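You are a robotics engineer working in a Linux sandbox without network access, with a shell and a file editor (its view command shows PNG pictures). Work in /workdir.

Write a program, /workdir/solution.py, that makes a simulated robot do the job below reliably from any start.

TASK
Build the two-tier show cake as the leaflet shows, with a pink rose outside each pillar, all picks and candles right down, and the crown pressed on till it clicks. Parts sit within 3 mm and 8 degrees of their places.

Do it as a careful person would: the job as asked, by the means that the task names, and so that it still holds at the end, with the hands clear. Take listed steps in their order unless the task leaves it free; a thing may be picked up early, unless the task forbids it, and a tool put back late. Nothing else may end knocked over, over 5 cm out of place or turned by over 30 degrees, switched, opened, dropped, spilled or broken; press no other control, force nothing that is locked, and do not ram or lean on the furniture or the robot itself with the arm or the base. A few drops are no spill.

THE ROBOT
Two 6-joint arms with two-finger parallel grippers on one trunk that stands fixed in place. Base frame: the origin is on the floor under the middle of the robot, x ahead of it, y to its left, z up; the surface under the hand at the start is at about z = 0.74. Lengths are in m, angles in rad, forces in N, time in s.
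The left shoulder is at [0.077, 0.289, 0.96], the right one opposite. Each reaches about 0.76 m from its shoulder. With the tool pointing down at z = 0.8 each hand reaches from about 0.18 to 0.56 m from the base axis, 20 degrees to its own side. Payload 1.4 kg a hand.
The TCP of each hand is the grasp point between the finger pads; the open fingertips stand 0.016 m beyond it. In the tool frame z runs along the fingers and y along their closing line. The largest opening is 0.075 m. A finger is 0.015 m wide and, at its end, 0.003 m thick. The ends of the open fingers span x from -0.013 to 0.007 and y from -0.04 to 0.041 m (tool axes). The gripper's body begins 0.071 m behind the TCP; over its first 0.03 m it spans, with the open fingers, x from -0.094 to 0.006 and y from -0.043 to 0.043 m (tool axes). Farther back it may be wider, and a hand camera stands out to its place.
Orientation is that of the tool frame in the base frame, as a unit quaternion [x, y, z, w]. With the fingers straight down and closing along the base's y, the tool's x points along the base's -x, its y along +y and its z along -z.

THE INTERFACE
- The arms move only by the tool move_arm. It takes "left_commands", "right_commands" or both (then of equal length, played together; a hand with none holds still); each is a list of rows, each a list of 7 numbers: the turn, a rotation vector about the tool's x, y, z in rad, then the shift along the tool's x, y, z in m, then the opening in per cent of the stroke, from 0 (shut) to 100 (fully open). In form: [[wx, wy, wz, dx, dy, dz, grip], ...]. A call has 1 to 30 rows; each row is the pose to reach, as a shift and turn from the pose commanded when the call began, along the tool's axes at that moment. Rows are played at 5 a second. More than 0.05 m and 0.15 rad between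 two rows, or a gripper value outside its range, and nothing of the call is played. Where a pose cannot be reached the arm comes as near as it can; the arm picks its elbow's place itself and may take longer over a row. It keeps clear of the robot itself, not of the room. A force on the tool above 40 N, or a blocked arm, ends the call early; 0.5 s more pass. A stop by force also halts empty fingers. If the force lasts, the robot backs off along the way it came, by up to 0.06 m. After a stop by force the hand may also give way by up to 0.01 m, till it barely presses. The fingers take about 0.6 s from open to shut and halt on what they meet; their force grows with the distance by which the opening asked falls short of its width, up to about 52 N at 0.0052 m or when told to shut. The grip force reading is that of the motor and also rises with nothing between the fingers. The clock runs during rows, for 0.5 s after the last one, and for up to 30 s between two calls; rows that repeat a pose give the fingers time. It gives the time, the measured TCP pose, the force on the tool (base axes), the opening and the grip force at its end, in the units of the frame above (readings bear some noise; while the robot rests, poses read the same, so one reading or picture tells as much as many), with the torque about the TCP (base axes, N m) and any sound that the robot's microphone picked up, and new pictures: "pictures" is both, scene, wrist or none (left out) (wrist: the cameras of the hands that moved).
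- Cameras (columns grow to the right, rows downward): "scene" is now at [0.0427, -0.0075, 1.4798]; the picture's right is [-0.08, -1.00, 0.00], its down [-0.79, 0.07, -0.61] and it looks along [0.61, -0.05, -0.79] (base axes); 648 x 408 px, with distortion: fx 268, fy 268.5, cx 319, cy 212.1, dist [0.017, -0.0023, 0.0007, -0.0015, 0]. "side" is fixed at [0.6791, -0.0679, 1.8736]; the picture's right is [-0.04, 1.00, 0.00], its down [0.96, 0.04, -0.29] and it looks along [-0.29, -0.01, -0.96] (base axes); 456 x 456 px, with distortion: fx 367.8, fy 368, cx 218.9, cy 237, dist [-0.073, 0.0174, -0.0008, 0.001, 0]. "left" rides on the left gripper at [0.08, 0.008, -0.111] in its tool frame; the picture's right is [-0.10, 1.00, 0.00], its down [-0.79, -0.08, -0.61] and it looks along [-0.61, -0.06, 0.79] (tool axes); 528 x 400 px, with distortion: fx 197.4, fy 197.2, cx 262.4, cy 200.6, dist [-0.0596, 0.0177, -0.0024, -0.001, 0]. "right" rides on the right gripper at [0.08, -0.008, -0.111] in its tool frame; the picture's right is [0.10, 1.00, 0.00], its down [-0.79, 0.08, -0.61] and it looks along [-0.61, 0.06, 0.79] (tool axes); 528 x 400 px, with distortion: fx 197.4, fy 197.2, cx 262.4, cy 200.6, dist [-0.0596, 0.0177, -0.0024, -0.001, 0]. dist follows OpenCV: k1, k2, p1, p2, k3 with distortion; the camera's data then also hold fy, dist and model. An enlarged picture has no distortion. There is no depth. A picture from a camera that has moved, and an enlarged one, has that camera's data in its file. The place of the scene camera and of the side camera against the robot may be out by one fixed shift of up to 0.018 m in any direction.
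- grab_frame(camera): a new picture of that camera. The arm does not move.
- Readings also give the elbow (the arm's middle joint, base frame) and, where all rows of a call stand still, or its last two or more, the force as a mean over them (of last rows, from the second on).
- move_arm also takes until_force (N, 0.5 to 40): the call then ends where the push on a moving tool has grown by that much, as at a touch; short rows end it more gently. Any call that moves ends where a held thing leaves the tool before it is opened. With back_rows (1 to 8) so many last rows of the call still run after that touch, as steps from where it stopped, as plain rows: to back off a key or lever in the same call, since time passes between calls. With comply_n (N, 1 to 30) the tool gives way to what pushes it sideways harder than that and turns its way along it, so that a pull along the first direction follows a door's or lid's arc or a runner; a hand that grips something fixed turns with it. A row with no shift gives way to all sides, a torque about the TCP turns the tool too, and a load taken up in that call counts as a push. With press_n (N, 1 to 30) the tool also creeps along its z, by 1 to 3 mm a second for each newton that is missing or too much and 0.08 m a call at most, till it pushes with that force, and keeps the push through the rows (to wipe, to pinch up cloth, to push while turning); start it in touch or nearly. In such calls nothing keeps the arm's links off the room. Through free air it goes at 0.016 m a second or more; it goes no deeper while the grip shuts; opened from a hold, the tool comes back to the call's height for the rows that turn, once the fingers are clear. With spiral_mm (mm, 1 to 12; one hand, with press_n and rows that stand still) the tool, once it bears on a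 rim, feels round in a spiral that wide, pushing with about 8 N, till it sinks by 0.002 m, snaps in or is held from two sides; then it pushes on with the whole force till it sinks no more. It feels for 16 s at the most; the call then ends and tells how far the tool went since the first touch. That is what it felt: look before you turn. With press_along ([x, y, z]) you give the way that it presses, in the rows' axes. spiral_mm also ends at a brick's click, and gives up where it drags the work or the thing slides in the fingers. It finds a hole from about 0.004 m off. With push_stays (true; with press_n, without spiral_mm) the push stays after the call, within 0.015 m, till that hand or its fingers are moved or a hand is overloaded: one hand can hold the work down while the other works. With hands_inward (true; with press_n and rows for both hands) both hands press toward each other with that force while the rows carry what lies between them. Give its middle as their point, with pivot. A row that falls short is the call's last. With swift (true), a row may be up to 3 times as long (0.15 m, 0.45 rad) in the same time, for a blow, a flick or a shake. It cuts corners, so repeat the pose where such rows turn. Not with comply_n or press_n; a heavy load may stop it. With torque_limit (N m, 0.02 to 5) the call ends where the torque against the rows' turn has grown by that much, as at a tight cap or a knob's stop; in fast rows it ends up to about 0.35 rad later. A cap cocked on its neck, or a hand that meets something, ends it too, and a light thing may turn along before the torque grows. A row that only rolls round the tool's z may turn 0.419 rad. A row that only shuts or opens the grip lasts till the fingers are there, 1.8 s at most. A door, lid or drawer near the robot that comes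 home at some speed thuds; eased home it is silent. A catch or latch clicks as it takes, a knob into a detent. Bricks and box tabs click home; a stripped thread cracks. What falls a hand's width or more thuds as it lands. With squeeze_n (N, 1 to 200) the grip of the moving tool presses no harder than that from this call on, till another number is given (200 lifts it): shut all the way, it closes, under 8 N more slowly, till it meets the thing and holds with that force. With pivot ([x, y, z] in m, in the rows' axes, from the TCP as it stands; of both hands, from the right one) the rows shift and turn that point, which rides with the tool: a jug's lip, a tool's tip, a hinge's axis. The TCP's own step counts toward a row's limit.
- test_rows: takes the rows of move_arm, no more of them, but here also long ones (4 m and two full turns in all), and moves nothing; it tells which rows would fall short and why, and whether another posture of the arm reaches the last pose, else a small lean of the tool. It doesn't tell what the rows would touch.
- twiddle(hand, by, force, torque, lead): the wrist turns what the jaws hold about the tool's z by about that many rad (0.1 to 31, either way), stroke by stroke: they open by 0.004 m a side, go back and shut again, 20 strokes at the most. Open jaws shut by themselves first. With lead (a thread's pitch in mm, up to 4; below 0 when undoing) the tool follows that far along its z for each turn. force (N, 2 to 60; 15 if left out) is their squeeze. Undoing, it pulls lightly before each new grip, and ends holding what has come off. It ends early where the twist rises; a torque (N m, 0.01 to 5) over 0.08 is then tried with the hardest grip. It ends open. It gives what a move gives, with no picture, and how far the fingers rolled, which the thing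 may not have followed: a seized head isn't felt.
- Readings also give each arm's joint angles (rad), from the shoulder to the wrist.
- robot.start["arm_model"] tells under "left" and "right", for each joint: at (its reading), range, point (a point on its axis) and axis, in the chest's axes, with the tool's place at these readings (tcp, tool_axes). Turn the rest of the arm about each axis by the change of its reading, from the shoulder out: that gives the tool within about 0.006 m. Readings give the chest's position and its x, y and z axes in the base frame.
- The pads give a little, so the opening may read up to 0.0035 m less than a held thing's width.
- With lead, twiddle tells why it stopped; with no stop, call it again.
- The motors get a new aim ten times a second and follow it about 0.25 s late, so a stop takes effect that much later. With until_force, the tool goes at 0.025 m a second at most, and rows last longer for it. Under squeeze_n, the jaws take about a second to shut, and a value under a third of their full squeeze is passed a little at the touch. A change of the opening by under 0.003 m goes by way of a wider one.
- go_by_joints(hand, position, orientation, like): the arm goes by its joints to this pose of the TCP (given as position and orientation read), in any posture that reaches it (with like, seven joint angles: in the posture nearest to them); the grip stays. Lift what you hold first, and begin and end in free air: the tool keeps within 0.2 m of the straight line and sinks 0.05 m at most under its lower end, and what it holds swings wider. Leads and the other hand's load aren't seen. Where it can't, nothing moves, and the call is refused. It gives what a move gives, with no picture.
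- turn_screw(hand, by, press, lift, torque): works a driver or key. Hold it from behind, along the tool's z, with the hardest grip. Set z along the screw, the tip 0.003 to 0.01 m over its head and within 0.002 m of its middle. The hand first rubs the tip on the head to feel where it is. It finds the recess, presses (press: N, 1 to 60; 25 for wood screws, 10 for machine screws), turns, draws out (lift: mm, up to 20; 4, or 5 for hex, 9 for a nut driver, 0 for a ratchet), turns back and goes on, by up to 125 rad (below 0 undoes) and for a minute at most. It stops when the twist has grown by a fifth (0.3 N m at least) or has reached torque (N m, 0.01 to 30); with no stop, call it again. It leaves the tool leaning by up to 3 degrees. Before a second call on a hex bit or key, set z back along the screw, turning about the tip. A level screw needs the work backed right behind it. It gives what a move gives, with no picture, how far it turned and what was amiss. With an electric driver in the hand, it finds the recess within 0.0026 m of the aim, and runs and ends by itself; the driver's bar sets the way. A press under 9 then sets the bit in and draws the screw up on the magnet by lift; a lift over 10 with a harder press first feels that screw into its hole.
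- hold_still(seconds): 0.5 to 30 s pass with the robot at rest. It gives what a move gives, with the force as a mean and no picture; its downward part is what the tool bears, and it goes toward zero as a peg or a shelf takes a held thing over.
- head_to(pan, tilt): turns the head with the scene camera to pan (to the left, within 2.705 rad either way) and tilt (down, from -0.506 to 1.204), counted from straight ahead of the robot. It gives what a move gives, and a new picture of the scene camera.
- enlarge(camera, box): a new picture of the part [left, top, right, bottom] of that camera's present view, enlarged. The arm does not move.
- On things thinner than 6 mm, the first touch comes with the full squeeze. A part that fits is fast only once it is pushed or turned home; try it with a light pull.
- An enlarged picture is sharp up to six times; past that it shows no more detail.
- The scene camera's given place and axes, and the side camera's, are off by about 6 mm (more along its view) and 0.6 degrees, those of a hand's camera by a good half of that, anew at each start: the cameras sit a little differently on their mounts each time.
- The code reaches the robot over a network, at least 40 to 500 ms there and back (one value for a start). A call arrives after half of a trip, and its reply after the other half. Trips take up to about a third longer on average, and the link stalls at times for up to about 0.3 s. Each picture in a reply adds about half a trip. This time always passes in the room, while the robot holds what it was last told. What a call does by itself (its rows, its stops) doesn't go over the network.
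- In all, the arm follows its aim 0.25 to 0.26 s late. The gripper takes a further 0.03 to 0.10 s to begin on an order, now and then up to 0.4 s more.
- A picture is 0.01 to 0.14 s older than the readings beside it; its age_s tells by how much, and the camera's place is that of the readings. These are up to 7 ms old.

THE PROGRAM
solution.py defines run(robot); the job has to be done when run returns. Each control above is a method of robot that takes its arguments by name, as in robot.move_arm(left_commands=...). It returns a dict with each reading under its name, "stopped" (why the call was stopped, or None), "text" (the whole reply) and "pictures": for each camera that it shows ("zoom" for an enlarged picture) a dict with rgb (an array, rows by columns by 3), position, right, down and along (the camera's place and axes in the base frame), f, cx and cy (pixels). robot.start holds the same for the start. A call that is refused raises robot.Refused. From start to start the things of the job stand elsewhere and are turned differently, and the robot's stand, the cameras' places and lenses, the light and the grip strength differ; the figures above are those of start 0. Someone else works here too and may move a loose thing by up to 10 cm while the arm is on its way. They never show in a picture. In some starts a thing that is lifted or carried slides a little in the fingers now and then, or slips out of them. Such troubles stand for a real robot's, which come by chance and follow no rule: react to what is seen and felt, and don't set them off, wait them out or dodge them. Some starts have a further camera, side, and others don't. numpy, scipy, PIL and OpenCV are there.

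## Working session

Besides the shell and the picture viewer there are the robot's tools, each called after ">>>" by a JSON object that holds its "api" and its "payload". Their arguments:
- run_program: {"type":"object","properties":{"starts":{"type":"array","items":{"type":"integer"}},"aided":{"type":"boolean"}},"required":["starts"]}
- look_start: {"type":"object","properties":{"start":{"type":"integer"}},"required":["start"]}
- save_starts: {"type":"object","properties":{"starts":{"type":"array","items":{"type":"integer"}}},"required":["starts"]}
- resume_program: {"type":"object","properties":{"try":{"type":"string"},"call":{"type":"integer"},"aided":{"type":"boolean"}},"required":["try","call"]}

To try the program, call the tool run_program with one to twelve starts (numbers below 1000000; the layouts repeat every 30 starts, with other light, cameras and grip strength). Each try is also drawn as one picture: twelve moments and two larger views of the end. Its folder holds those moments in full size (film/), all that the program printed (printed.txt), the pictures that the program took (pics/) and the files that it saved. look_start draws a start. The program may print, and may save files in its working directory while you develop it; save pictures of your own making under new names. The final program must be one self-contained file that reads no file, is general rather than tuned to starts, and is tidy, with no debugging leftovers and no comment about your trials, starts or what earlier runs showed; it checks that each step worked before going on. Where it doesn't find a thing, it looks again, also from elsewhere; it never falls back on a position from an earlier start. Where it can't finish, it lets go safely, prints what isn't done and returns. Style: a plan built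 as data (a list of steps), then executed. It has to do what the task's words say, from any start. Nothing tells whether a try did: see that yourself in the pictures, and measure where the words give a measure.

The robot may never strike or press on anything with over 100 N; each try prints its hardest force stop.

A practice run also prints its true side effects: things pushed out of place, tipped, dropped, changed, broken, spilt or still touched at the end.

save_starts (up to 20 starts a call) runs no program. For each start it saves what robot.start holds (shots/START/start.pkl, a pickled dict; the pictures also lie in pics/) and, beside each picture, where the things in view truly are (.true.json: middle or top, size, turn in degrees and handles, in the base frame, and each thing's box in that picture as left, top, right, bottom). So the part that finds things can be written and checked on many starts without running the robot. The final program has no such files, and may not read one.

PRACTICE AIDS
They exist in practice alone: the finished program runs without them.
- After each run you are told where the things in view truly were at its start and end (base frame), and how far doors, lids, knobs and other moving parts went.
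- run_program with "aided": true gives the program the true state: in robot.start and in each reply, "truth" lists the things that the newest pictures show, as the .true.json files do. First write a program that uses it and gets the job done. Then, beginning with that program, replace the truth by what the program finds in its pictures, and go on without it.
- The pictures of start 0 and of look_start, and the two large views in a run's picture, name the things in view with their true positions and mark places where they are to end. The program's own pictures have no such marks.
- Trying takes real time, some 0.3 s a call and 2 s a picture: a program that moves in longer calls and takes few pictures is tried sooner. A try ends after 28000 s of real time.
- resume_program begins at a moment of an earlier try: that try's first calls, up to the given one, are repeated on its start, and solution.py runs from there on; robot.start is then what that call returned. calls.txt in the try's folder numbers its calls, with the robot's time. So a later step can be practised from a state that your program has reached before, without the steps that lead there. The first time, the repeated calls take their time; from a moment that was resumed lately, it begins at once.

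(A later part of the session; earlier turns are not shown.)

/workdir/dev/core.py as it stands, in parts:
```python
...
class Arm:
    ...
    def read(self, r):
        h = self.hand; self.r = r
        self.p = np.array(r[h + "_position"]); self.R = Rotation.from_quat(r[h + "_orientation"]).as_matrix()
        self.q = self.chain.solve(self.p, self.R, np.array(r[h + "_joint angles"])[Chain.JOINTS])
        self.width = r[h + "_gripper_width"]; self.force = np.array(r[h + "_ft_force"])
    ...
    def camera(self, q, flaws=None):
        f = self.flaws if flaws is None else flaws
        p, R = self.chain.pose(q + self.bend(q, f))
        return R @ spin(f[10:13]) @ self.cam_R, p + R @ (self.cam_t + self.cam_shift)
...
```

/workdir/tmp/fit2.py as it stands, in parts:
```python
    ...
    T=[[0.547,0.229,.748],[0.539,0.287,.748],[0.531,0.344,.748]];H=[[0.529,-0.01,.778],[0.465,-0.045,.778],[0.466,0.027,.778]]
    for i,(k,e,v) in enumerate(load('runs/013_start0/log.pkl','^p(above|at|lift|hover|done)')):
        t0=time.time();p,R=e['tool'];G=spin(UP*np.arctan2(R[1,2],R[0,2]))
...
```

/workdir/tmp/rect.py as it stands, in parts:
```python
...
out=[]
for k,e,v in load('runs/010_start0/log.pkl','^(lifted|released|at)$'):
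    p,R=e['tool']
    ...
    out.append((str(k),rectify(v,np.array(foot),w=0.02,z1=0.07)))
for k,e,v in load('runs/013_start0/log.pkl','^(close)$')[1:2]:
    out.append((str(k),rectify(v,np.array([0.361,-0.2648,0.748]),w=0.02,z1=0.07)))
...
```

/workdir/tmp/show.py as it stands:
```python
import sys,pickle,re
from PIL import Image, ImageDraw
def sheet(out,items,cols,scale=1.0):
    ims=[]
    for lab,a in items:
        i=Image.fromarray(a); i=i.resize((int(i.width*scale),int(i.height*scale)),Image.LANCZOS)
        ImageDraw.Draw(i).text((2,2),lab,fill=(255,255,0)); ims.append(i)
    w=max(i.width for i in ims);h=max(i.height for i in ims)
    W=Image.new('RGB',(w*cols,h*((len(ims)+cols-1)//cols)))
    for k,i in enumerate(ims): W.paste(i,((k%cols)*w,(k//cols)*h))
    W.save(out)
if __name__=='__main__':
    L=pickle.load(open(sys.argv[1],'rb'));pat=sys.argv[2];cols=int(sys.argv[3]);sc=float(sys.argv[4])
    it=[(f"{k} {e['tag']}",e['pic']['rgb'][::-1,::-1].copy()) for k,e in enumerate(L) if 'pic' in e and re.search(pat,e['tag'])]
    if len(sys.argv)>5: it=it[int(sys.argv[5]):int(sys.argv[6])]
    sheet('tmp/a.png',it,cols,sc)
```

View /workdir/tmp/a.png

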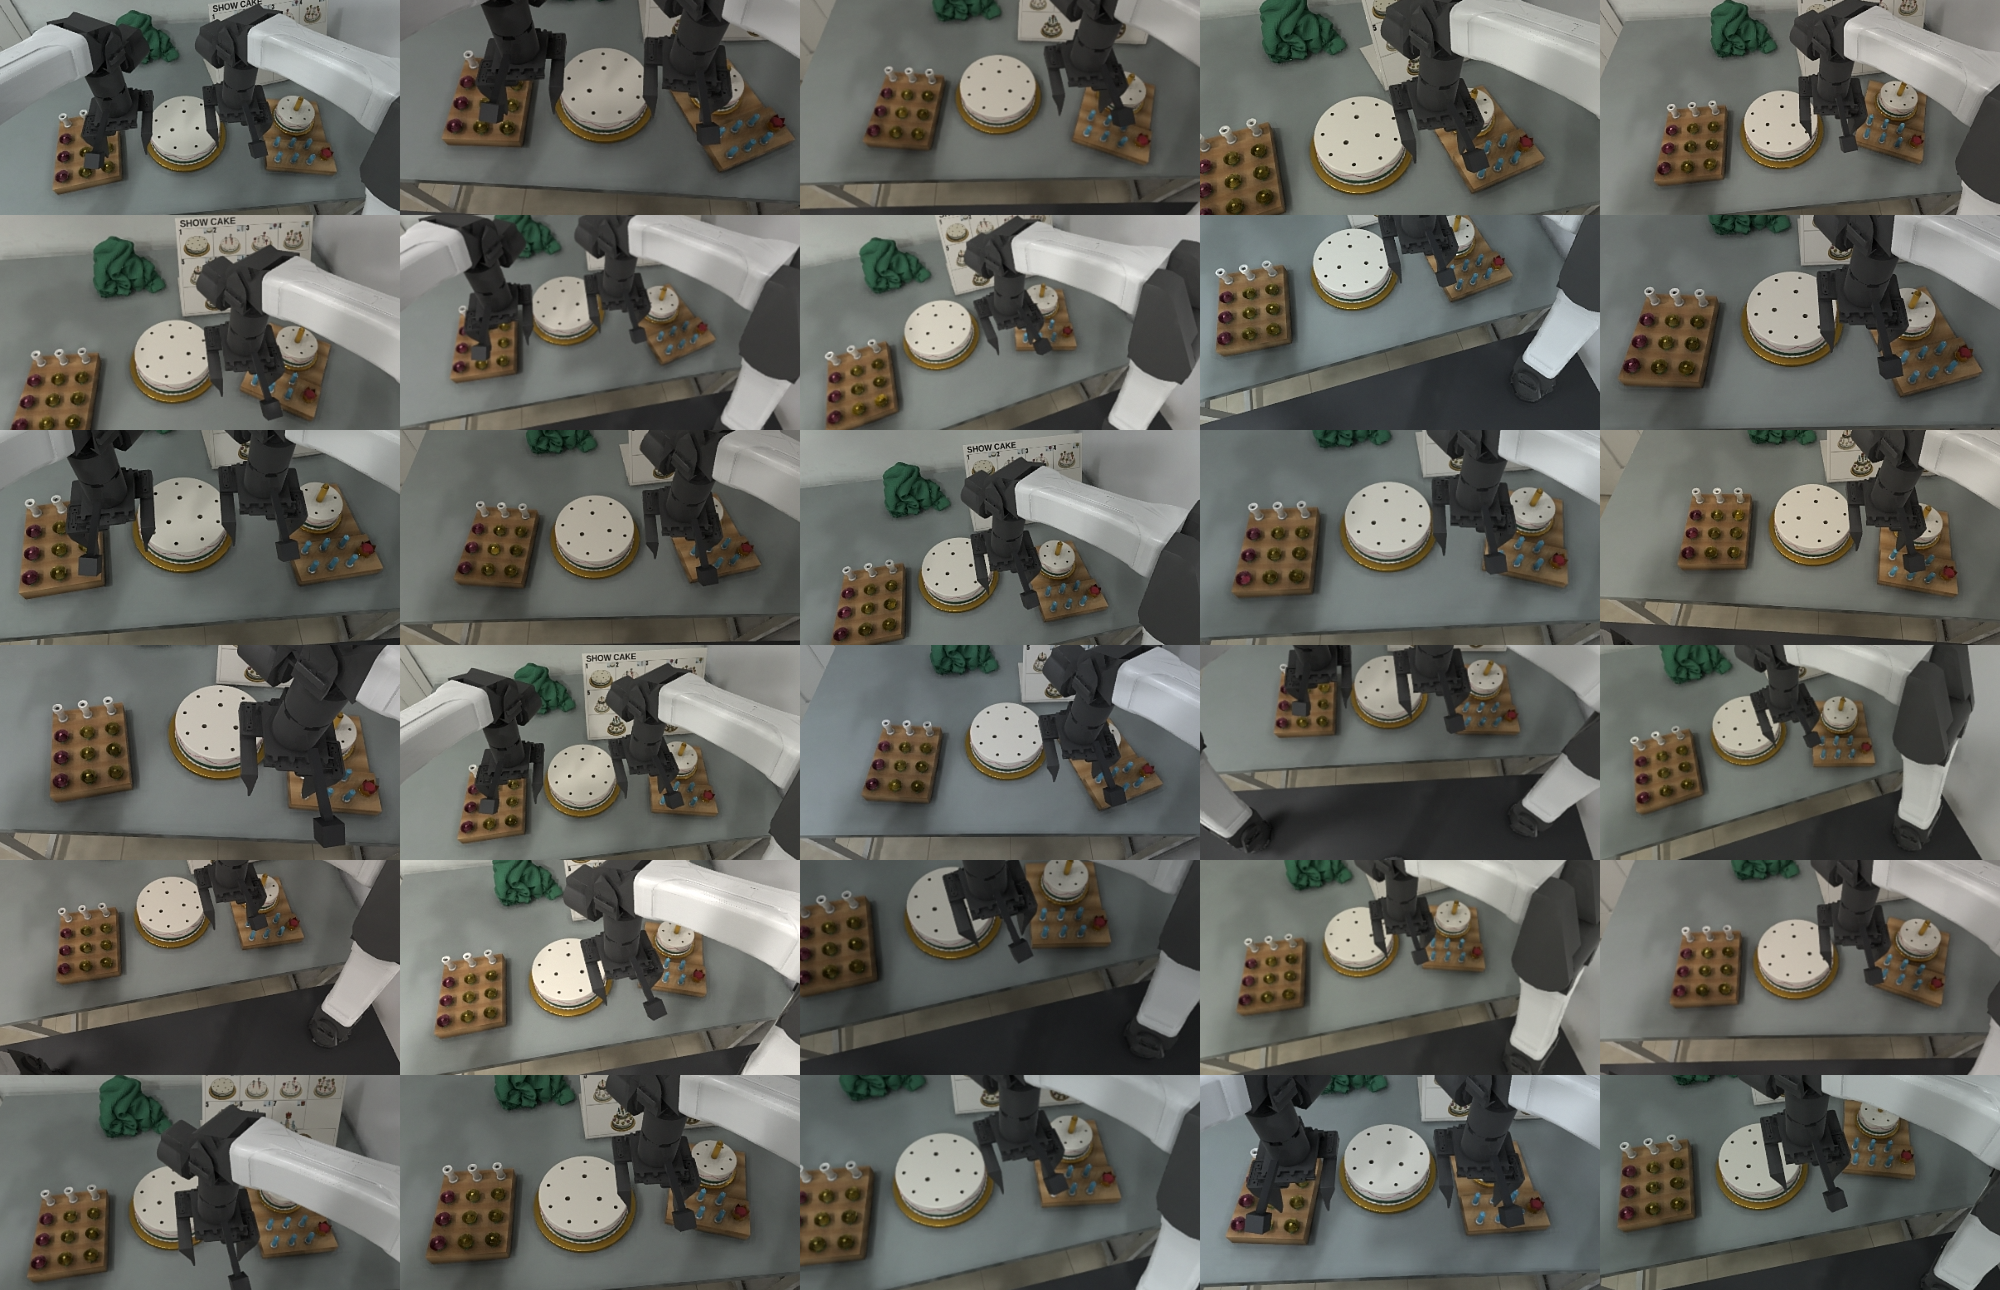

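```bash
mkdir -p /workdir/src; cd /workdir; cat > src/a_base.py <<'EOF'
"""Builds the two-tier show cake: pillars, roses, upper tier, candles and crown.

Each arm is first calibrated on the holes of the lower tier. Every part is then
found with the hand's camera, measured again in the fingers over its place,
lowered and checked where it sits. Lengths are in metres, profiles in millimetres.
"""
from dataclasses import dataclass, field, replace

import cv2
import numpy as np
from scipy.optimize import least_squares
from scipy.spatial.transform import Rotation

UP = np.array([0.0, 0.0, 1.0])
TABLE = 0.74
RACK_FLOOR = TABLE + 0.008


class Trouble(Exception):
    """A step did not work."""


# ---------------------------------------------------------------- geometry

def spin(vector):
    return cv2.Rodrigues(np.asarray(vector, float).reshape(3, 1))[0]


def unspin(matrix):
    return Rotation.from_matrix(matrix).as_rotvec()


def unit(vector):
    return np.asarray(vector, float) / np.linalg.norm(vector)


def flat(vector):
    return np.asarray(vector) * [1, 1, 0]


def apart(a, b):
    """Distance as seen from above."""
    return np.linalg.norm(flat(np.asarray(a) - b), axis=-1)


def heading(vector):
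    return np.arctan2(vector[1], vector[0])


def wrap(angle, period=2 * np.pi):
    return (angle + period / 2) % period - period / 2


def ring(radius, count):
    angles = np.arange(count) * 2 * np.pi / count
    return radius * np.c_[np.cos(angles), np.sin(angles), 0 * angles]


def facing(yaw, lean):
    """Tool axes with the fingers down, then leaning by lean toward yaw."""
    return spin(UP * yaw) @ spin([0, np.pi - lean, 0])


def swing(start, end):
    """The shortest turn from one direction to another."""
    axis = np.cross(start, end)
    return spin(axis / (np.linalg.norm(axis) + 1e-12) * np.arctan2(np.linalg.norm(axis), start @ end))


@dataclass(frozen=True)
class Pose:
    p: np.ndarray
    R: np.ndarray = field(default_factory=lambda: np.eye(3))

    def __matmul__(self, other):
        if isinstance(other, Pose):
            return Pose(self.p + self.R @ other.p, self.R @ other.R)
        return self.p + np.asarray(other) @ self.R.T

    def __add__(self, shift):
        return Pose(self.p + shift, self.R)

    def inverse(self):
        return Pose(-self.p @ self.R, self.R.T)

    def turned(self, turn, about):
        return Pose(about + turn @ (self.p - about), turn @ self.R)

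    @property
    def axis(self):
        return self.R[:, 2]

    @property
    def tilt(self):
        return np.arccos(np.clip(self.R[2, 2], -1, 1))

    @property
    def yaw(self):
        return heading(self.R[:, 0])


class Chain:
    """An arm's six joints as the motors read them."""

    JOINTS = [0, 1, 3, 4, 5, 6]

    def __init__(self, start, hand):
        model, chest = start["arm_model"][hand], np.array(start["chest position"])
        self.rest, self.limits, points, axes = (
            np.array(model[key], float)[self.JOINTS] for key in ("at", "range", "point", "axis"))
        self.points = points + chest
        self.axes = axes / np.linalg.norm(axes, axis=1)[:, None]
        self.tool = Pose(model["tcp"] + chest, Rotation.from_matrix(np.array(model["tool_axes"]).T).as_matrix())

    def walk(self, q):
        turn, shift, axes, points = np.eye(3), np.zeros(3), [], []
        for axis, point, angle in zip(self.axes, self.points, q - self.rest):
            axes.append(turn @ axis)
            points.append(turn @ point + shift)
            step = spin(axis * angle)
            shift, turn = shift + turn @ (point - step @ point), turn @ step
        return Pose(shift, turn) @ self.tool, np.array(axes), np.array(points)

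    def pose(self, q):
        return self.walk(q)[0]

    def solve(self, goal, q, margin=0.02):
        """Joint angles near q that reach the goal, or None."""
        scale = np.array([1, 1, 1, 0.2, 0.2, 0.2])
        for _ in range(40):
            here, axes, points = self.walk(q)
            error = scale * np.r_[goal.p - here.p, unspin(goal.R @ here.R.T)]
            if np.linalg.norm(error) < 1e-5:
                return q
            J = scale[:, None] * np.vstack([np.cross(axes, here.p - points).T, axes.T])
            step = np.linalg.solve(J.T @ J + 1e-5 * np.eye(6), J.T @ error)
            step *= min(1, 0.4 / np.abs(step).max())
            q = np.clip(q + step, self.limits[:, 0] + margin, self.limits[:, 1] - margin)
        return None

    def load(self, q):
        """Rough torque of the arm's own weight on each joint."""
        tool, axes, at = self.walk(q)
        mass = np.array([0, 1.0, 0.9, 0.4, 0.4, 0.8])
        middle = np.array([at[0], (at[1] + at[2]) / 2, (at[2] + at[3]) / 2, at[4], at[5], tool @ [-0.044, 0, -0.09]])
        return np.array([axes[j] @ np.cross(mass[j:] @ (middle[j:] - at[j]), -9.81 * UP) for j in range(6)])


# ---------------------------------------------------------------- pictures

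HUES = {"pink": (318, 358, 0.3), "red": (335, 365, 0.6), "yellow": (41, 64, 0.5), "gold": (25, 60, 0.5),
        "blue": (182, 215, 0.35), "wood": (12, 38, 0.25)}


@dataclass(frozen=True)
class View:
    """A picture free of distortion, the camera's pose and the colour that white has in it."""
    rgb: np.ndarray
    f: float
    centre: np.ndarray
    camera: Pose
    white: np.ndarray

    @staticmethod
    def of(picture, white=np.ones(3)):
        axes = Rotation.from_matrix(np.array([picture[key] for key in ("right", "down", "along")]).T).as_matrix()
        return View(picture["rgb"], picture["f"], np.array([picture["cx"], picture["cy"]]),
                    Pose(np.array(picture["position"], float), axes), white)

    def project(self, points):
        local = (np.asarray(points) - self.camera.p) @ self.camera.R
        return local[..., :2] / np.maximum(local[..., 2:], 1e-3) * self.f + self.centre

    def on_level(self, pixels, z):
        plane = (np.asarray(pixels, float) - self.centre) / self.f
        rays = np.concatenate([plane, np.ones(plane.shape[:-1] + (1,))], -1) @ self.camera.R.T
        return self.camera.p + rays * (z - self.camera.p[2]) / np.minimum(rays[..., 2:], -1e-3)

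    def scale(self, point):
        """Pixels to the metre at a point."""
        return self.f / max((point - self.camera.p) @ self.camera.axis, 0.02)

    def shows(self, points, border=0):
        pixels = self.project(points)
        return ((pixels >= border) & (pixels < np.array(self.rgb.shape[1::-1]) - border)).all(-1)

    def sample(self, image, points):
        pixels = self.project(points).reshape(1, -1, 2).astype(np.float32)
        return cv2.remap(image, pixels, None, cv2.INTER_LINEAR)[0]

    def box(self, points, pad):
        pixels, size = self.project(points).reshape(-1, 2), np.array(self.rgb.shape[1::-1])
        low = np.clip(pixels.min(0) - pad, 0, size - 40)
        return [int(edge) for edge in (*low, *np.clip(pixels.max(0) + pad, low + 40, size))]

    def discs(self, pose, centres, radii):
        """Middles and areas, in the picture, of discs in the xy plane of a pose."""
        corners = self.project(pose @ (centres[:, None] + radii[:, None, None] * ring(1, 12)))
        after = np.roll(corners, -1, 1)
        cross = corners[..., 0] * after[..., 1] - corners[..., 1] * after[..., 0]
        area = cross.sum(1) + 1e-9
        return ((corners + after) * cross[..., None]).sum(1) / (3 * area[:, None]), np.abs(area) / 1.91

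    def colour(self, name):
        """Mask of the pixels of a colour."""
        balanced = cv2.GaussianBlur(self.rgb.astype(np.float32), (0, 0), 1.0) / self.white.astype(np.float32)
        hue, saturation, value = cv2.split(cv2.cvtColor(balanced + 2, cv2.COLOR_RGB2HSV))
        if name == "white":
            return ((saturation < 0.25) & (value > 55)).astype(np.uint8)
        low, high, least = HUES[name]
        return (((hue - low) % 360 < high - low) & (saturation > least) & (value > 14)).astype(np.uint8)

    def dark_spots(self):
        """Column, row and area of each dark ellipse on a light ground."""
        grey = cv2.GaussianBlur(self.rgb.astype(np.float32).mean(2), (0, 0), 0.6)
        ground = cv2.morphologyEx(cv2.GaussianBlur(grey, (0, 0), 1), cv2.MORPH_CLOSE, np.ones((61, 61), np.uint8))
        spots = []
        for pixels in blobs((grey < 0.68 * ground) & (ground > 50), least=8):
            ellipse = 4 * np.pi * np.sqrt(np.linalg.det(np.cov(pixels.T) + np.eye(2) / 12))
            if abs(len(pixels) / ellipse - 1) < 0.03 + 1 / len(pixels):
                spots.append([*pixels.mean(0), len(pixels)])
        return np.array(spots).reshape(-1, 3)


def blobs(mask, least):
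    """The pixels of each patch of a mask that has at least so many."""
    count, labels, stats, _ = cv2.connectedComponentsWithStats(mask.astype(np.uint8))
    for label in range(1, count):
        x, y, width, height, area = stats[label]
        if area >= least:
            yield np.argwhere(labels[y:y + height, x:x + width] == label)[:, ::-1] + [x, y]
EOF
cat > src/b_parts.py <<'EOF'


# ---------------------------------------------------------------- the parts

@dataclass(frozen=True)
class Part:
    """A turned part. Its origin is its foot; heights count from there."""
    name: str
    profile: tuple          # (height, radius) in mm
    pick: float = 0.0       # length that goes into a hole
    hold: float = 0.0       # height at which the fingers take it
    width: float = 0.0      # its width there
    colour: str = "white"
    ragged: float = 1.0     # above this height the outline is only roughly the profile's
    squeeze: float = 20.0
    stored: float = RACK_FLOOR

    @property
    def length(self):
        return self.profile[-1][0] / 1000

    @property
    def radius(self):
        return max(radius for _, radius in self.profile) / 1000

    def hull(self, low=0.0):
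        """Points round what there is of it above a height."""
        return np.vstack([ring(radius / 1000, 12) + UP * max(height / 1000, low) for height, radius in self.profile])


PILLAR = Part("pillar", ((0, 0), (0, 0.8), (10, 5.3), (28, 5.3), (28, 11), (32, 11), (34, 8.5), (60, 8), (63, 11),
                         (74, 11), (74, 0)), pick=0.028, hold=0.066, width=0.022)
PINK = Part("pink rose", ((0, 0), (0, 0.8), (9, 4), (28, 4), (28, 10), (30, 13), (31, 13), (31, 11), (36, 13),
                          (43, 16.5), (44, 16.5), (44, 13), (48, 12), (51, 6), (51, 0)),
            pick=0.028, hold=0.044, width=0.03, colour="pink", ragged=0.0275)
YELLOW = replace(PINK, name="yellow rose", colour="yellow")
CANDLE = Part("candle", ((0, 0), (0, 0.7), (7, 3), (18, 3), (18, 7.8), (22, 7.8), (22, 5.5), (57.5, 5.5), (61, 1),
                         (61, 0)), pick=0.018, hold=0.048, width=0.011, colour="blue")
CROWN = Part("crown", ((0, 0), (0, 15), (2.5, 15), (2.5, 13.5), (18, 14), (18, 12), (24, 11), (27, 6), (27, 0)),
             hold=0.016, width=0.028, colour="red", ragged=0.017, squeeze=200, stored=RACK_FLOOR + 0.018)
POST = Part("post", ((0, 7.5), (40, 7.5), (40, 4.5), (48, 4.5), (50, 3), (50, 0)), hold=0.026, width=0.015,
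            colour="gold", squeeze=200)


class Tier:
    """A tier's pose (the middle of its top), its holes and the parts that stand in them."""

    def __init__(self, name, holes, radii, period, radius, level):
        self.name, self.holes, self.radii, self.period = name, holes, np.array(radii), period
        self.radius, self.level = radius, level
        self.pose = None
        self.parts = {}

    @property
    def empty(self):
        return [hole for hole in range(len(self.holes)) if hole not in self.parts]

    def seat(self, hole, part):
        """Where the foot of a part is when it is right down in a hole."""
        return self.pose @ (self.holes[hole] - UP * part.pick)

    def around(self):
        return np.vstack([self.pose @ ring(self.radius, 12), self.pose.p + UP * 0.05])


# ---------------------------------------------------------------- finding things

def outline(part, eye):
    """Points and directions along the outline of a part, in its own frame, as seen from eye."""
    height, radius = np.array(part.profile, float).T / 1000
    run = np.r_[0, np.cumsum(np.hypot(np.diff(height), np.diff(radius)))]
    at = np.unique(np.r_[run, np.arange(0, run[-1], 0.001)].round(5))
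    mesh = np.interp(at, run, radius)[:, None, None] * ring(1, 48) + np.interp(at, run, height)[:, None, None] * UP
    beside = np.roll(mesh, -1, 1)
    front = (np.cross(beside[1:] - mesh[:-1], mesh[1:] - beside[:-1]) * (eye - mesh[:-1])).sum(2) > 0
    level, upright = front[1:] != front[:-1], front != np.roll(front, 1, 1)
    start = np.vstack([mesh[1:-1][level], mesh[:-1][upright]])
    end = np.vstack([beside[1:-1][level], mesh[1:][upright]])
    middle = (start + end) / 2
    sight = middle + np.linspace(0.002, 0.03, 15)[:, None, None] * unit(eye)
    seen = (apart(sight, 0) > np.interp(sight[..., 2], height, radius, left=0) - 0.0003).all(0)
    return middle[seen], (end - start)[seen]


def edge_field(image, blur):
    """Direction and clearness of the edges in an image, with faint ones raised to the level of strong ones."""
    image = cv2.GaussianBlur(image, (0, 0), blur)
    gx, gy = (np.atleast_3d(cv2.Sobel(image, -1, *way, scale=0.31 * np.hypot(blur, 1))) for way in ((1, 0), (0, 1)))
    xx, yy, xy = (gx * gx).mean(2), (gy * gy).mean(2), (gx * gy).mean(2)
    peak = cv2.dilate(xx + yy, np.ones((2 * int(2 * blur) + 3,) * 2, np.uint8))
    return np.dstack([xx - yy, 2 * xy, xx + yy]) / (peak + 0.04 ** 2)[..., None]


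class Outline:
    """The outline that a part at a pose has in a view, and how well edges of the picture bear it out."""

    def __init__(self, view, part, pose, low):
        points, steps = outline(part, pose.inverse() @ view.camera.p)
        keep = points[:, 2] > low
        self.points = points[keep]
        along = view.project(pose @ (self.points + steps[keep])) - view.project(pose @ self.points)
        length = np.linalg.norm(along, axis=1) + 1e-9
        self.across = along[:, ::-1] * [1, -1] / length[:, None]
        self.share = length / length.sum()
        self.ragged = self.points[:, 2] > part.ragged

    def match(self, fields, pixels):
        """For each row of pixels, one for each point: from 0 (no edge along the outline) to 1."""
        pixels = pixels.astype(np.float32)
        sharp, ragged = (cv2.remap(edges, pixels, None, cv2.INTER_LINEAR) for edges in fields)
        edges = np.where(self.ragged[:, None], ragged, sharp)
        angle = 2 * np.arctan2(self.across[:, 1], self.across[:, 0])
        return np.maximum(2 * (edges[..., 0] * np.cos(angle) + edges[..., 1] * np.sin(angle)) - edges[..., 2], 0)


def fit_part(view, part, guess, spread, low=-1.0):
    """The pose near guess at which the part's outline lies on edges, and the share of it that does.

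    spread is how far the guess may be out: shifts along its three axes, then tilts about
    the first two through the place where the part is held. The part is hidden below low.
    """
    spread, pivot, scale = np.array(spread, float), UP * part.hold, view.scale(guess.p)
    light = np.log(view.rgb.astype(np.float32) + 12)
    paint = cv2.morphologyEx(view.colour(part.colour), cv2.MORPH_CLOSE, np.ones((5, 5), np.uint8)).astype(np.float32)

    def fields(blur):
        return edge_field(light, max(1.0, blur * scale)), edge_field(paint, max(1.0, blur * scale, 0.0006 * scale))

    def placed(x):
        turn = spin([*x[3:] * spread[3:], 0])
        return guess @ Pose(x[:3] * spread[:3] + pivot - turn @ pivot, turn)

    def pixels(xs, points):
        turns = Rotation.from_rotvec(np.c_[xs[:, 3:] * spread[3:], np.zeros(len(xs))]).as_matrix()
        moved = (points - pivot) @ turns.transpose(0, 2, 1) + pivot + xs[:, None, :3] * spread[:3]
        return view.project(guess @ moved)

    def search(edges):
        random, line, x, cover = np.random.default_rng(0), Outline(view, part, guess, low), np.zeros(5), np.eye(5) * 1.5
        for count in (4000, 800, 500, 300):
            xs = np.vstack([x, random.multivariate_normal(x, cover, count)])
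            score = line.match(edges, pixels(xs, line.points)) @ line.share - 0.003 * (xs ** 2).sum(1)
            best = xs[np.argsort(-score)[:20]]
            x = best[0]
            cover = 0.04 * (best - x).T @ (best - x) + 0.03 * cover
        return x

    def snap(edges, x, reach):
        line = Outline(view, part, placed(x), low)
        start = pixels(x[None], line.points)[0]
        steps = np.linspace(-1, 1, 31)[:, None] * np.where(line.ragged, 0.002, reach) * scale
        match = line.match(edges, start + steps[..., None] * line.across)
        peak = (match * (1 - 0.3 * np.linspace(-1, 1, 31)[:, None] ** 2)).argmax(0).clip(1, 29)
        before, top, after = (match[peak + k, np.arange(len(peak))] for k in (-1, 0, 1))
        found = (peak - 15 + np.clip((after - before) / (4 * top - 2 * before - 2 * after + 1e-6), -1, 1)) * steps[16]
        noise = np.where(line.ragged, 0.001, 0.00015) * scale

        def misses(y):
            return (((pixels(y[None], line.points)[0] - start) * line.across).sum(1) - found) / noise

        def cost(y):
            miss = misses(y)
            return np.r_[np.sqrt(12 * line.share * top) * np.arcsinh(miss) / (1 + (miss / 4) ** 2) ** 0.1, y]

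        x = least_squares(cost, x, method="lm").x
        return x, line.share @ ((top > 0.3) & (np.abs(misses(x)) < 2))

    x, edges = search(fields(max(0.0005, spread[:3].max() / 7))), fields(0.00012)
    for reach in (0.0015, 0.0008, 0.0005):
        x, share = snap(edges, x, reach)
    return placed(x), share


def fit_holes(view, tier, guess, spread):
    """The pose near guess that puts a tier's empty holes on dark spots, and how many it does.

    spread is how far the guess may be out: three shifts, then three turns about its middle.
    """
    spots, holes, spread = view.dark_spots(), np.array(tier.empty), np.array(spread, float)
    x, count = np.zeros(6), 0

    def placed(y):
        return Pose(guess.p + y[:3] * spread[:3], spin(y[3:] * spread[3:]) @ guess.R)

    for reach in (0.008, 0.004, 0.0015) if len(spots) and len(holes) else ():
        middles, areas = view.discs(placed(x), tier.holes[holes], tier.radii[holes])
        gaps = np.linalg.norm(middles[:, None] - spots[:, :2], axis=2)
        gaps[np.abs(np.log(areas[:, None] / spots[:, 2])) > 0.7] = np.inf
        paired = gaps.min(1) < reach * view.scale(guess.p)
        seen, targets, count = holes[paired], spots[gaps.argmin(1)[paired], :2], int(paired.sum())
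        if not count:
            break
        x = least_squares(lambda y: np.r_[(view.discs(placed(y), tier.holes[seen], tier.radii[seen])[0]
                                           - targets).ravel() / 0.2, y], x, method="lm").x
    return placed(x), count


def spot_parts(view, part, foot):
    """Rough places of all that looks like this part standing with its foot at a height."""
    mask, shape = view.colour(part.colour), part.hull(part.pick)
    if part.colour == "white":
        racks = np.zeros_like(mask)
        for pixels in blobs(view.colour("wood"), least=mask.size / 100):
            cv2.fillConvexPoly(racks, cv2.convexHull(pixels.astype(np.int32)), 1)
        mask &= cv2.erode(racks, np.ones((5, 5), np.uint8))
    mask = cv2.morphologyEx(cv2.morphologyEx(mask, cv2.MORPH_CLOSE, np.ones((3, 3), np.uint8)),
                            cv2.MORPH_OPEN, np.ones((3, 3), np.uint8))
    places = []
    for pixels in blobs(mask, least=25):
        place = view.on_level(pixels.mean(0), foot + part.hold) - UP * part.hold
        share = len(pixels) / cv2.contourArea(cv2.convexHull(view.project(place + shape).astype(np.float32)))
        if part.colour == "white":
            ground = view.on_level(pixels, foot + part.pick)
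            nearest = ground[apart(ground, view.camera.p).argmin()]
            place = nearest + part.radius * unit(flat(nearest - view.camera.p)) - UP * part.pick
        if 0.25 < share < 1.3 and view.shows(place + shape).all():
            places.append(place)
    return places


def match_pattern(view, tier):
    """Poses of a level tier that explain most dark spots and coloured parts, anywhere in the view."""
    spots = view.dark_spots()
    marks = view.on_level(spots[:, :2], tier.level)
    _, areas = view.discs(Pose(np.zeros(3)), marks, np.full(len(marks), tier.radii.mean()))
    found = [(mark, None) for mark in marks[np.abs(np.log(spots[:, 2] / areas)) < 0.9]]
    for part in set(tier.parts.values()) - {PILLAR}:
        found += [(place, part) for place in spot_parts(view, part, tier.level - part.pick)]
    if len(found) < 3:
        return []
    seen, model = np.array([place[:2] for place, _ in found]) @ [1, 1j], tier.holes[:, :2] @ [1, 1j]
    alike = np.array([[tier.parts.get(hole) == part for _, part in found] for hole in range(len(model))])
    hole, mark = np.nonzero(alike)
    one, other = np.triu_indices(len(hole), 1)
    span = model[hole[one]] - model[hole[other]]
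    turn = (seen[mark[one]] - seen[mark[other]]) / (span + 1e-9)
    usable = (np.abs(span) > 0.035) & (np.abs(np.abs(turn) - 1) < 0.15)
    turn = turn[usable]
    centre = seen[mark[one[usable]]] - turn * model[hole[one[usable]]]
    gaps = np.where(alike, np.abs((centre[:, None] + turn[:, None] * model)[..., None] - seen), 1).min(2)
    score = np.exp(-(gaps / 0.006) ** 2).sum(1)
    poses = []
    for k in np.argsort(-score):
        if score[k] < max(2.7, 0.4 * len(model), score.max() - 0.8):
            break
        yaw = np.angle(turn[k])
        if all(abs(wrap(yaw - pose.yaw, tier.period)) > 0.2 for pose in poses):
            poses.append(Pose(np.array([centre[k].real, centre[k].imag, tier.level]), spin(UP * yaw)))
    return poses
EOF
cat > tmp/t1.py <<'EOF'
import sys,pickle,re,time
sys.path.insert(0,'tmp')
exec(open('src/a_base.py').read()+open('src/b_parts.py').read())
from show import sheet
np.set_printoptions(precision=4,suppress=True,linewidth=200)
def load(path,pat):
    return [(k,e,replace(View.of(e['pic']),camera=Pose(e['t'],e['R']))) for k,e in enumerate(pickle.load(open(path,'rb'))) if 'R' in e and re.search(pat,e['tag'])]
def over(v,part,pose,low=-1,img=None):
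    img=v.rgb.copy() if img is None else img
    for u in v.project(pose@Outline(v,part,pose,low).points): cv2.circle(img,tuple(int(round(x*16)) for x in u),10,(0,255,0),-1,cv2.LINE_AA,4)
    return img
if __name__=='__main__':
    out=[]
    T=[[0.547,0.229,.748],[0.539,0.287,.748],[0.531,0.344,.748]];H=[[0.529,-0.01,.778],[0.465,-0.045,.778],[0.466,0.027,.778]]
    for i,(k,e,v) in enumerate(load('runs/013_start0/log.pkl','^p(above|at|lift|hover|done)')):
        t0=time.time();p,R=e['tool'];G=spin(UP*np.arctan2(R[1,2],R[0,2]));low=0.028 if e['tag'] in('pabove','pdone','pat') else -1
        if e['tag'] in('pabove','pdone'): g=Pose(np.array((T if e['tag']=='pabove' else H)[i//5]),G);sp=[.005,.005,.001,.01,.01]
        else: g=Pose(p-UP*0.069,G);sp=[.003,.002,.002,.04,.04]
        r,s=fit_part(v,PILLAR,g,sp,low);d=g.inverse()@r
        print(k,e['tag'],r.p,round(s,2),(d.p*1e3).round(1),np.degrees(unspin(d.R)).round(1),round(time.time()-t0,2))
    for k,e,v in load('runs/010_start0/log.pkl','^(above|at|lifted|hover|in|released)$')[:-1]:
        p,R=e['tool'];G=spin(UP*np.arctan2(R[1,2],R[0,2]));part=YELLOW if k<78 else PINK;low=0.028 if e['tag'] in('above','at','released','in') else -1
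        if e['tag'] in('above','released'): g=Pose(np.array({62:[0.49,0.221,.748],75:[0.55,-0.064,0.778],80:[0.473,0.336,.748]}[k]),G);sp=[.005,.005,.001,.01,.01]
        else: g=Pose(p-UP*(0.05 if k<78 else 0.053),G);sp=[.003,.002,.001,.04,.04]
        r,s=fit_part(v,part,g,sp,low);d=g.inverse()@r
        print(k,e['tag'],r.p,round(s,2),(d.p*1e3).round(1),np.degrees(unspin(d.R)).round(1))
        out.append((str(k),over(v,part,r,low)[::-1,::-1][:,60:460].copy()))
    sheet('tmp/a.png',out,4,1.1)
EOF
python3 tmp/t1.py
```

```text
36 pabove [0.5438 0.2319 0.7463] 0.91 [-3.6  2.4 -1.7] [ 0.2 -0.1 -0. ] 0.18
39 pat [0.5439 0.2307 0.7468] 0.85 [-3.2  1.1 -0.4] [ 1.5 -0.1  0. ] 0.14
41 plift [0.5434 0.2304 0.7939] 0.86 [-2.7  0.9 -0.4] [ 1.3 -0.6  0. ] 0.21
45 phover [ 0.5252 -0.0064  0.8124] 0.65 [-2.4  1.  -0.6] [ 1.4 -0.5 -0. ] 0.17
48 pdone [ 0.5281 -0.0093  0.7778] 0.8 [-1.1  0.1 -0.2] [ 0.1  0.1 -0. ] 0.13
52 pabove [0.5348 0.2891 0.7462] 0.91 [-4.2  2.  -1.8] [ 0.3  0.  -0. ] 0.14
55 pat [0.5345 0.2882 0.7467] 0.84 [-4.9  1.5 -1.5] [1.7 0.2 0. ] 0.13
57 plift [0.534  0.2886 0.794 ] 0.84 [-4.2  1.5 -1.4] [ 1.6 -0.4 -0. ] 0.16
61 phover [ 0.4613 -0.0402  0.8112] 0.71 [-3.9  1.3 -1.7] [ 1.5 -0.5  0. ] 0.16
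64 pdone [ 0.4646 -0.0448  0.7787] 0.73 [-0.4 -0.   0.7] [ 0.  0. -0.] 0.14
68 pabove [0.5259 0.347  0.7458] 0.91 [-4.8  3.5 -2.2] [ 0.4 -0.1  0. ] 0.13
71 pat [0.5255 0.3465 0.747 ] 0.89 [-5.   3.2 -0.2] [ 3.1 -0.3 -0. ] 0.13
73 plift [0.5244 0.3462 0.7934] 0.89 [-3.8  2.9 -0.4] [ 2.9 -1.  -0. ] 0.17
77 phover [0.4633 0.0329 0.8112] 0.69 [-3.   2.8 -0.8] [ 2.8 -1.4 -0. ] 0.16
80 pdone [0.4648 0.0281 0.7779] 0.78 [-1.6  0.2 -0.1] [0.2 0.1 0. ] 0.15
62 above [0.4859 0.2233 0.7479] 0.77 [-4.4  1.5 -0.1] [-0. -0. -0.]
64 at [0.4907 0.2217 0.7474] 0.68 [0.6 1.4 0.2] [-0.3 -0.2  0. ]
67 lifted [0.4856 0.2232 0.7952] 0.61 [-3.4  1.2  0.2] [ 2.   0.8 -0. ]
71 hover [ 0.5476 -0.0612  0.8098] 0.51 [-2.5  1.2  0.2] [1.8 0.6 0. ]
73 in [ 0.5509 -0.0667  0.7853] 0.66 [-0.9 -0.4  0.3] [-0.1 -0.2  0. ]
75 released [ 0.5494 -0.0639  0.7784] 0.63 [-0.5 -0.3  0.4] [-0. -0.  0.]
80 above [0.4668 0.3381 0.7475] 0.62 [-6.   2.6 -0.5] [-0.  0. -0.]
82 at [0.4722 0.3375 0.7468] 0.62 [-0.2  2.  -0.3] [-0.  -0.5  0. ]
85 lifted [0.4702 0.3367 0.7951] 0.54 [-0.4  1.9  0.1] [ 1.   0.5 -0. ]
89 hover [ 0.5697 -0.0066  0.8076] 0.52 [-0.4  1.9  0.1] [1.  0.3 0. ]
91 in [ 0.58   -0.0164  0.8011] 0.49 [-2.  -1.  -0.2] [-0.  -0.2  0. ]
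```

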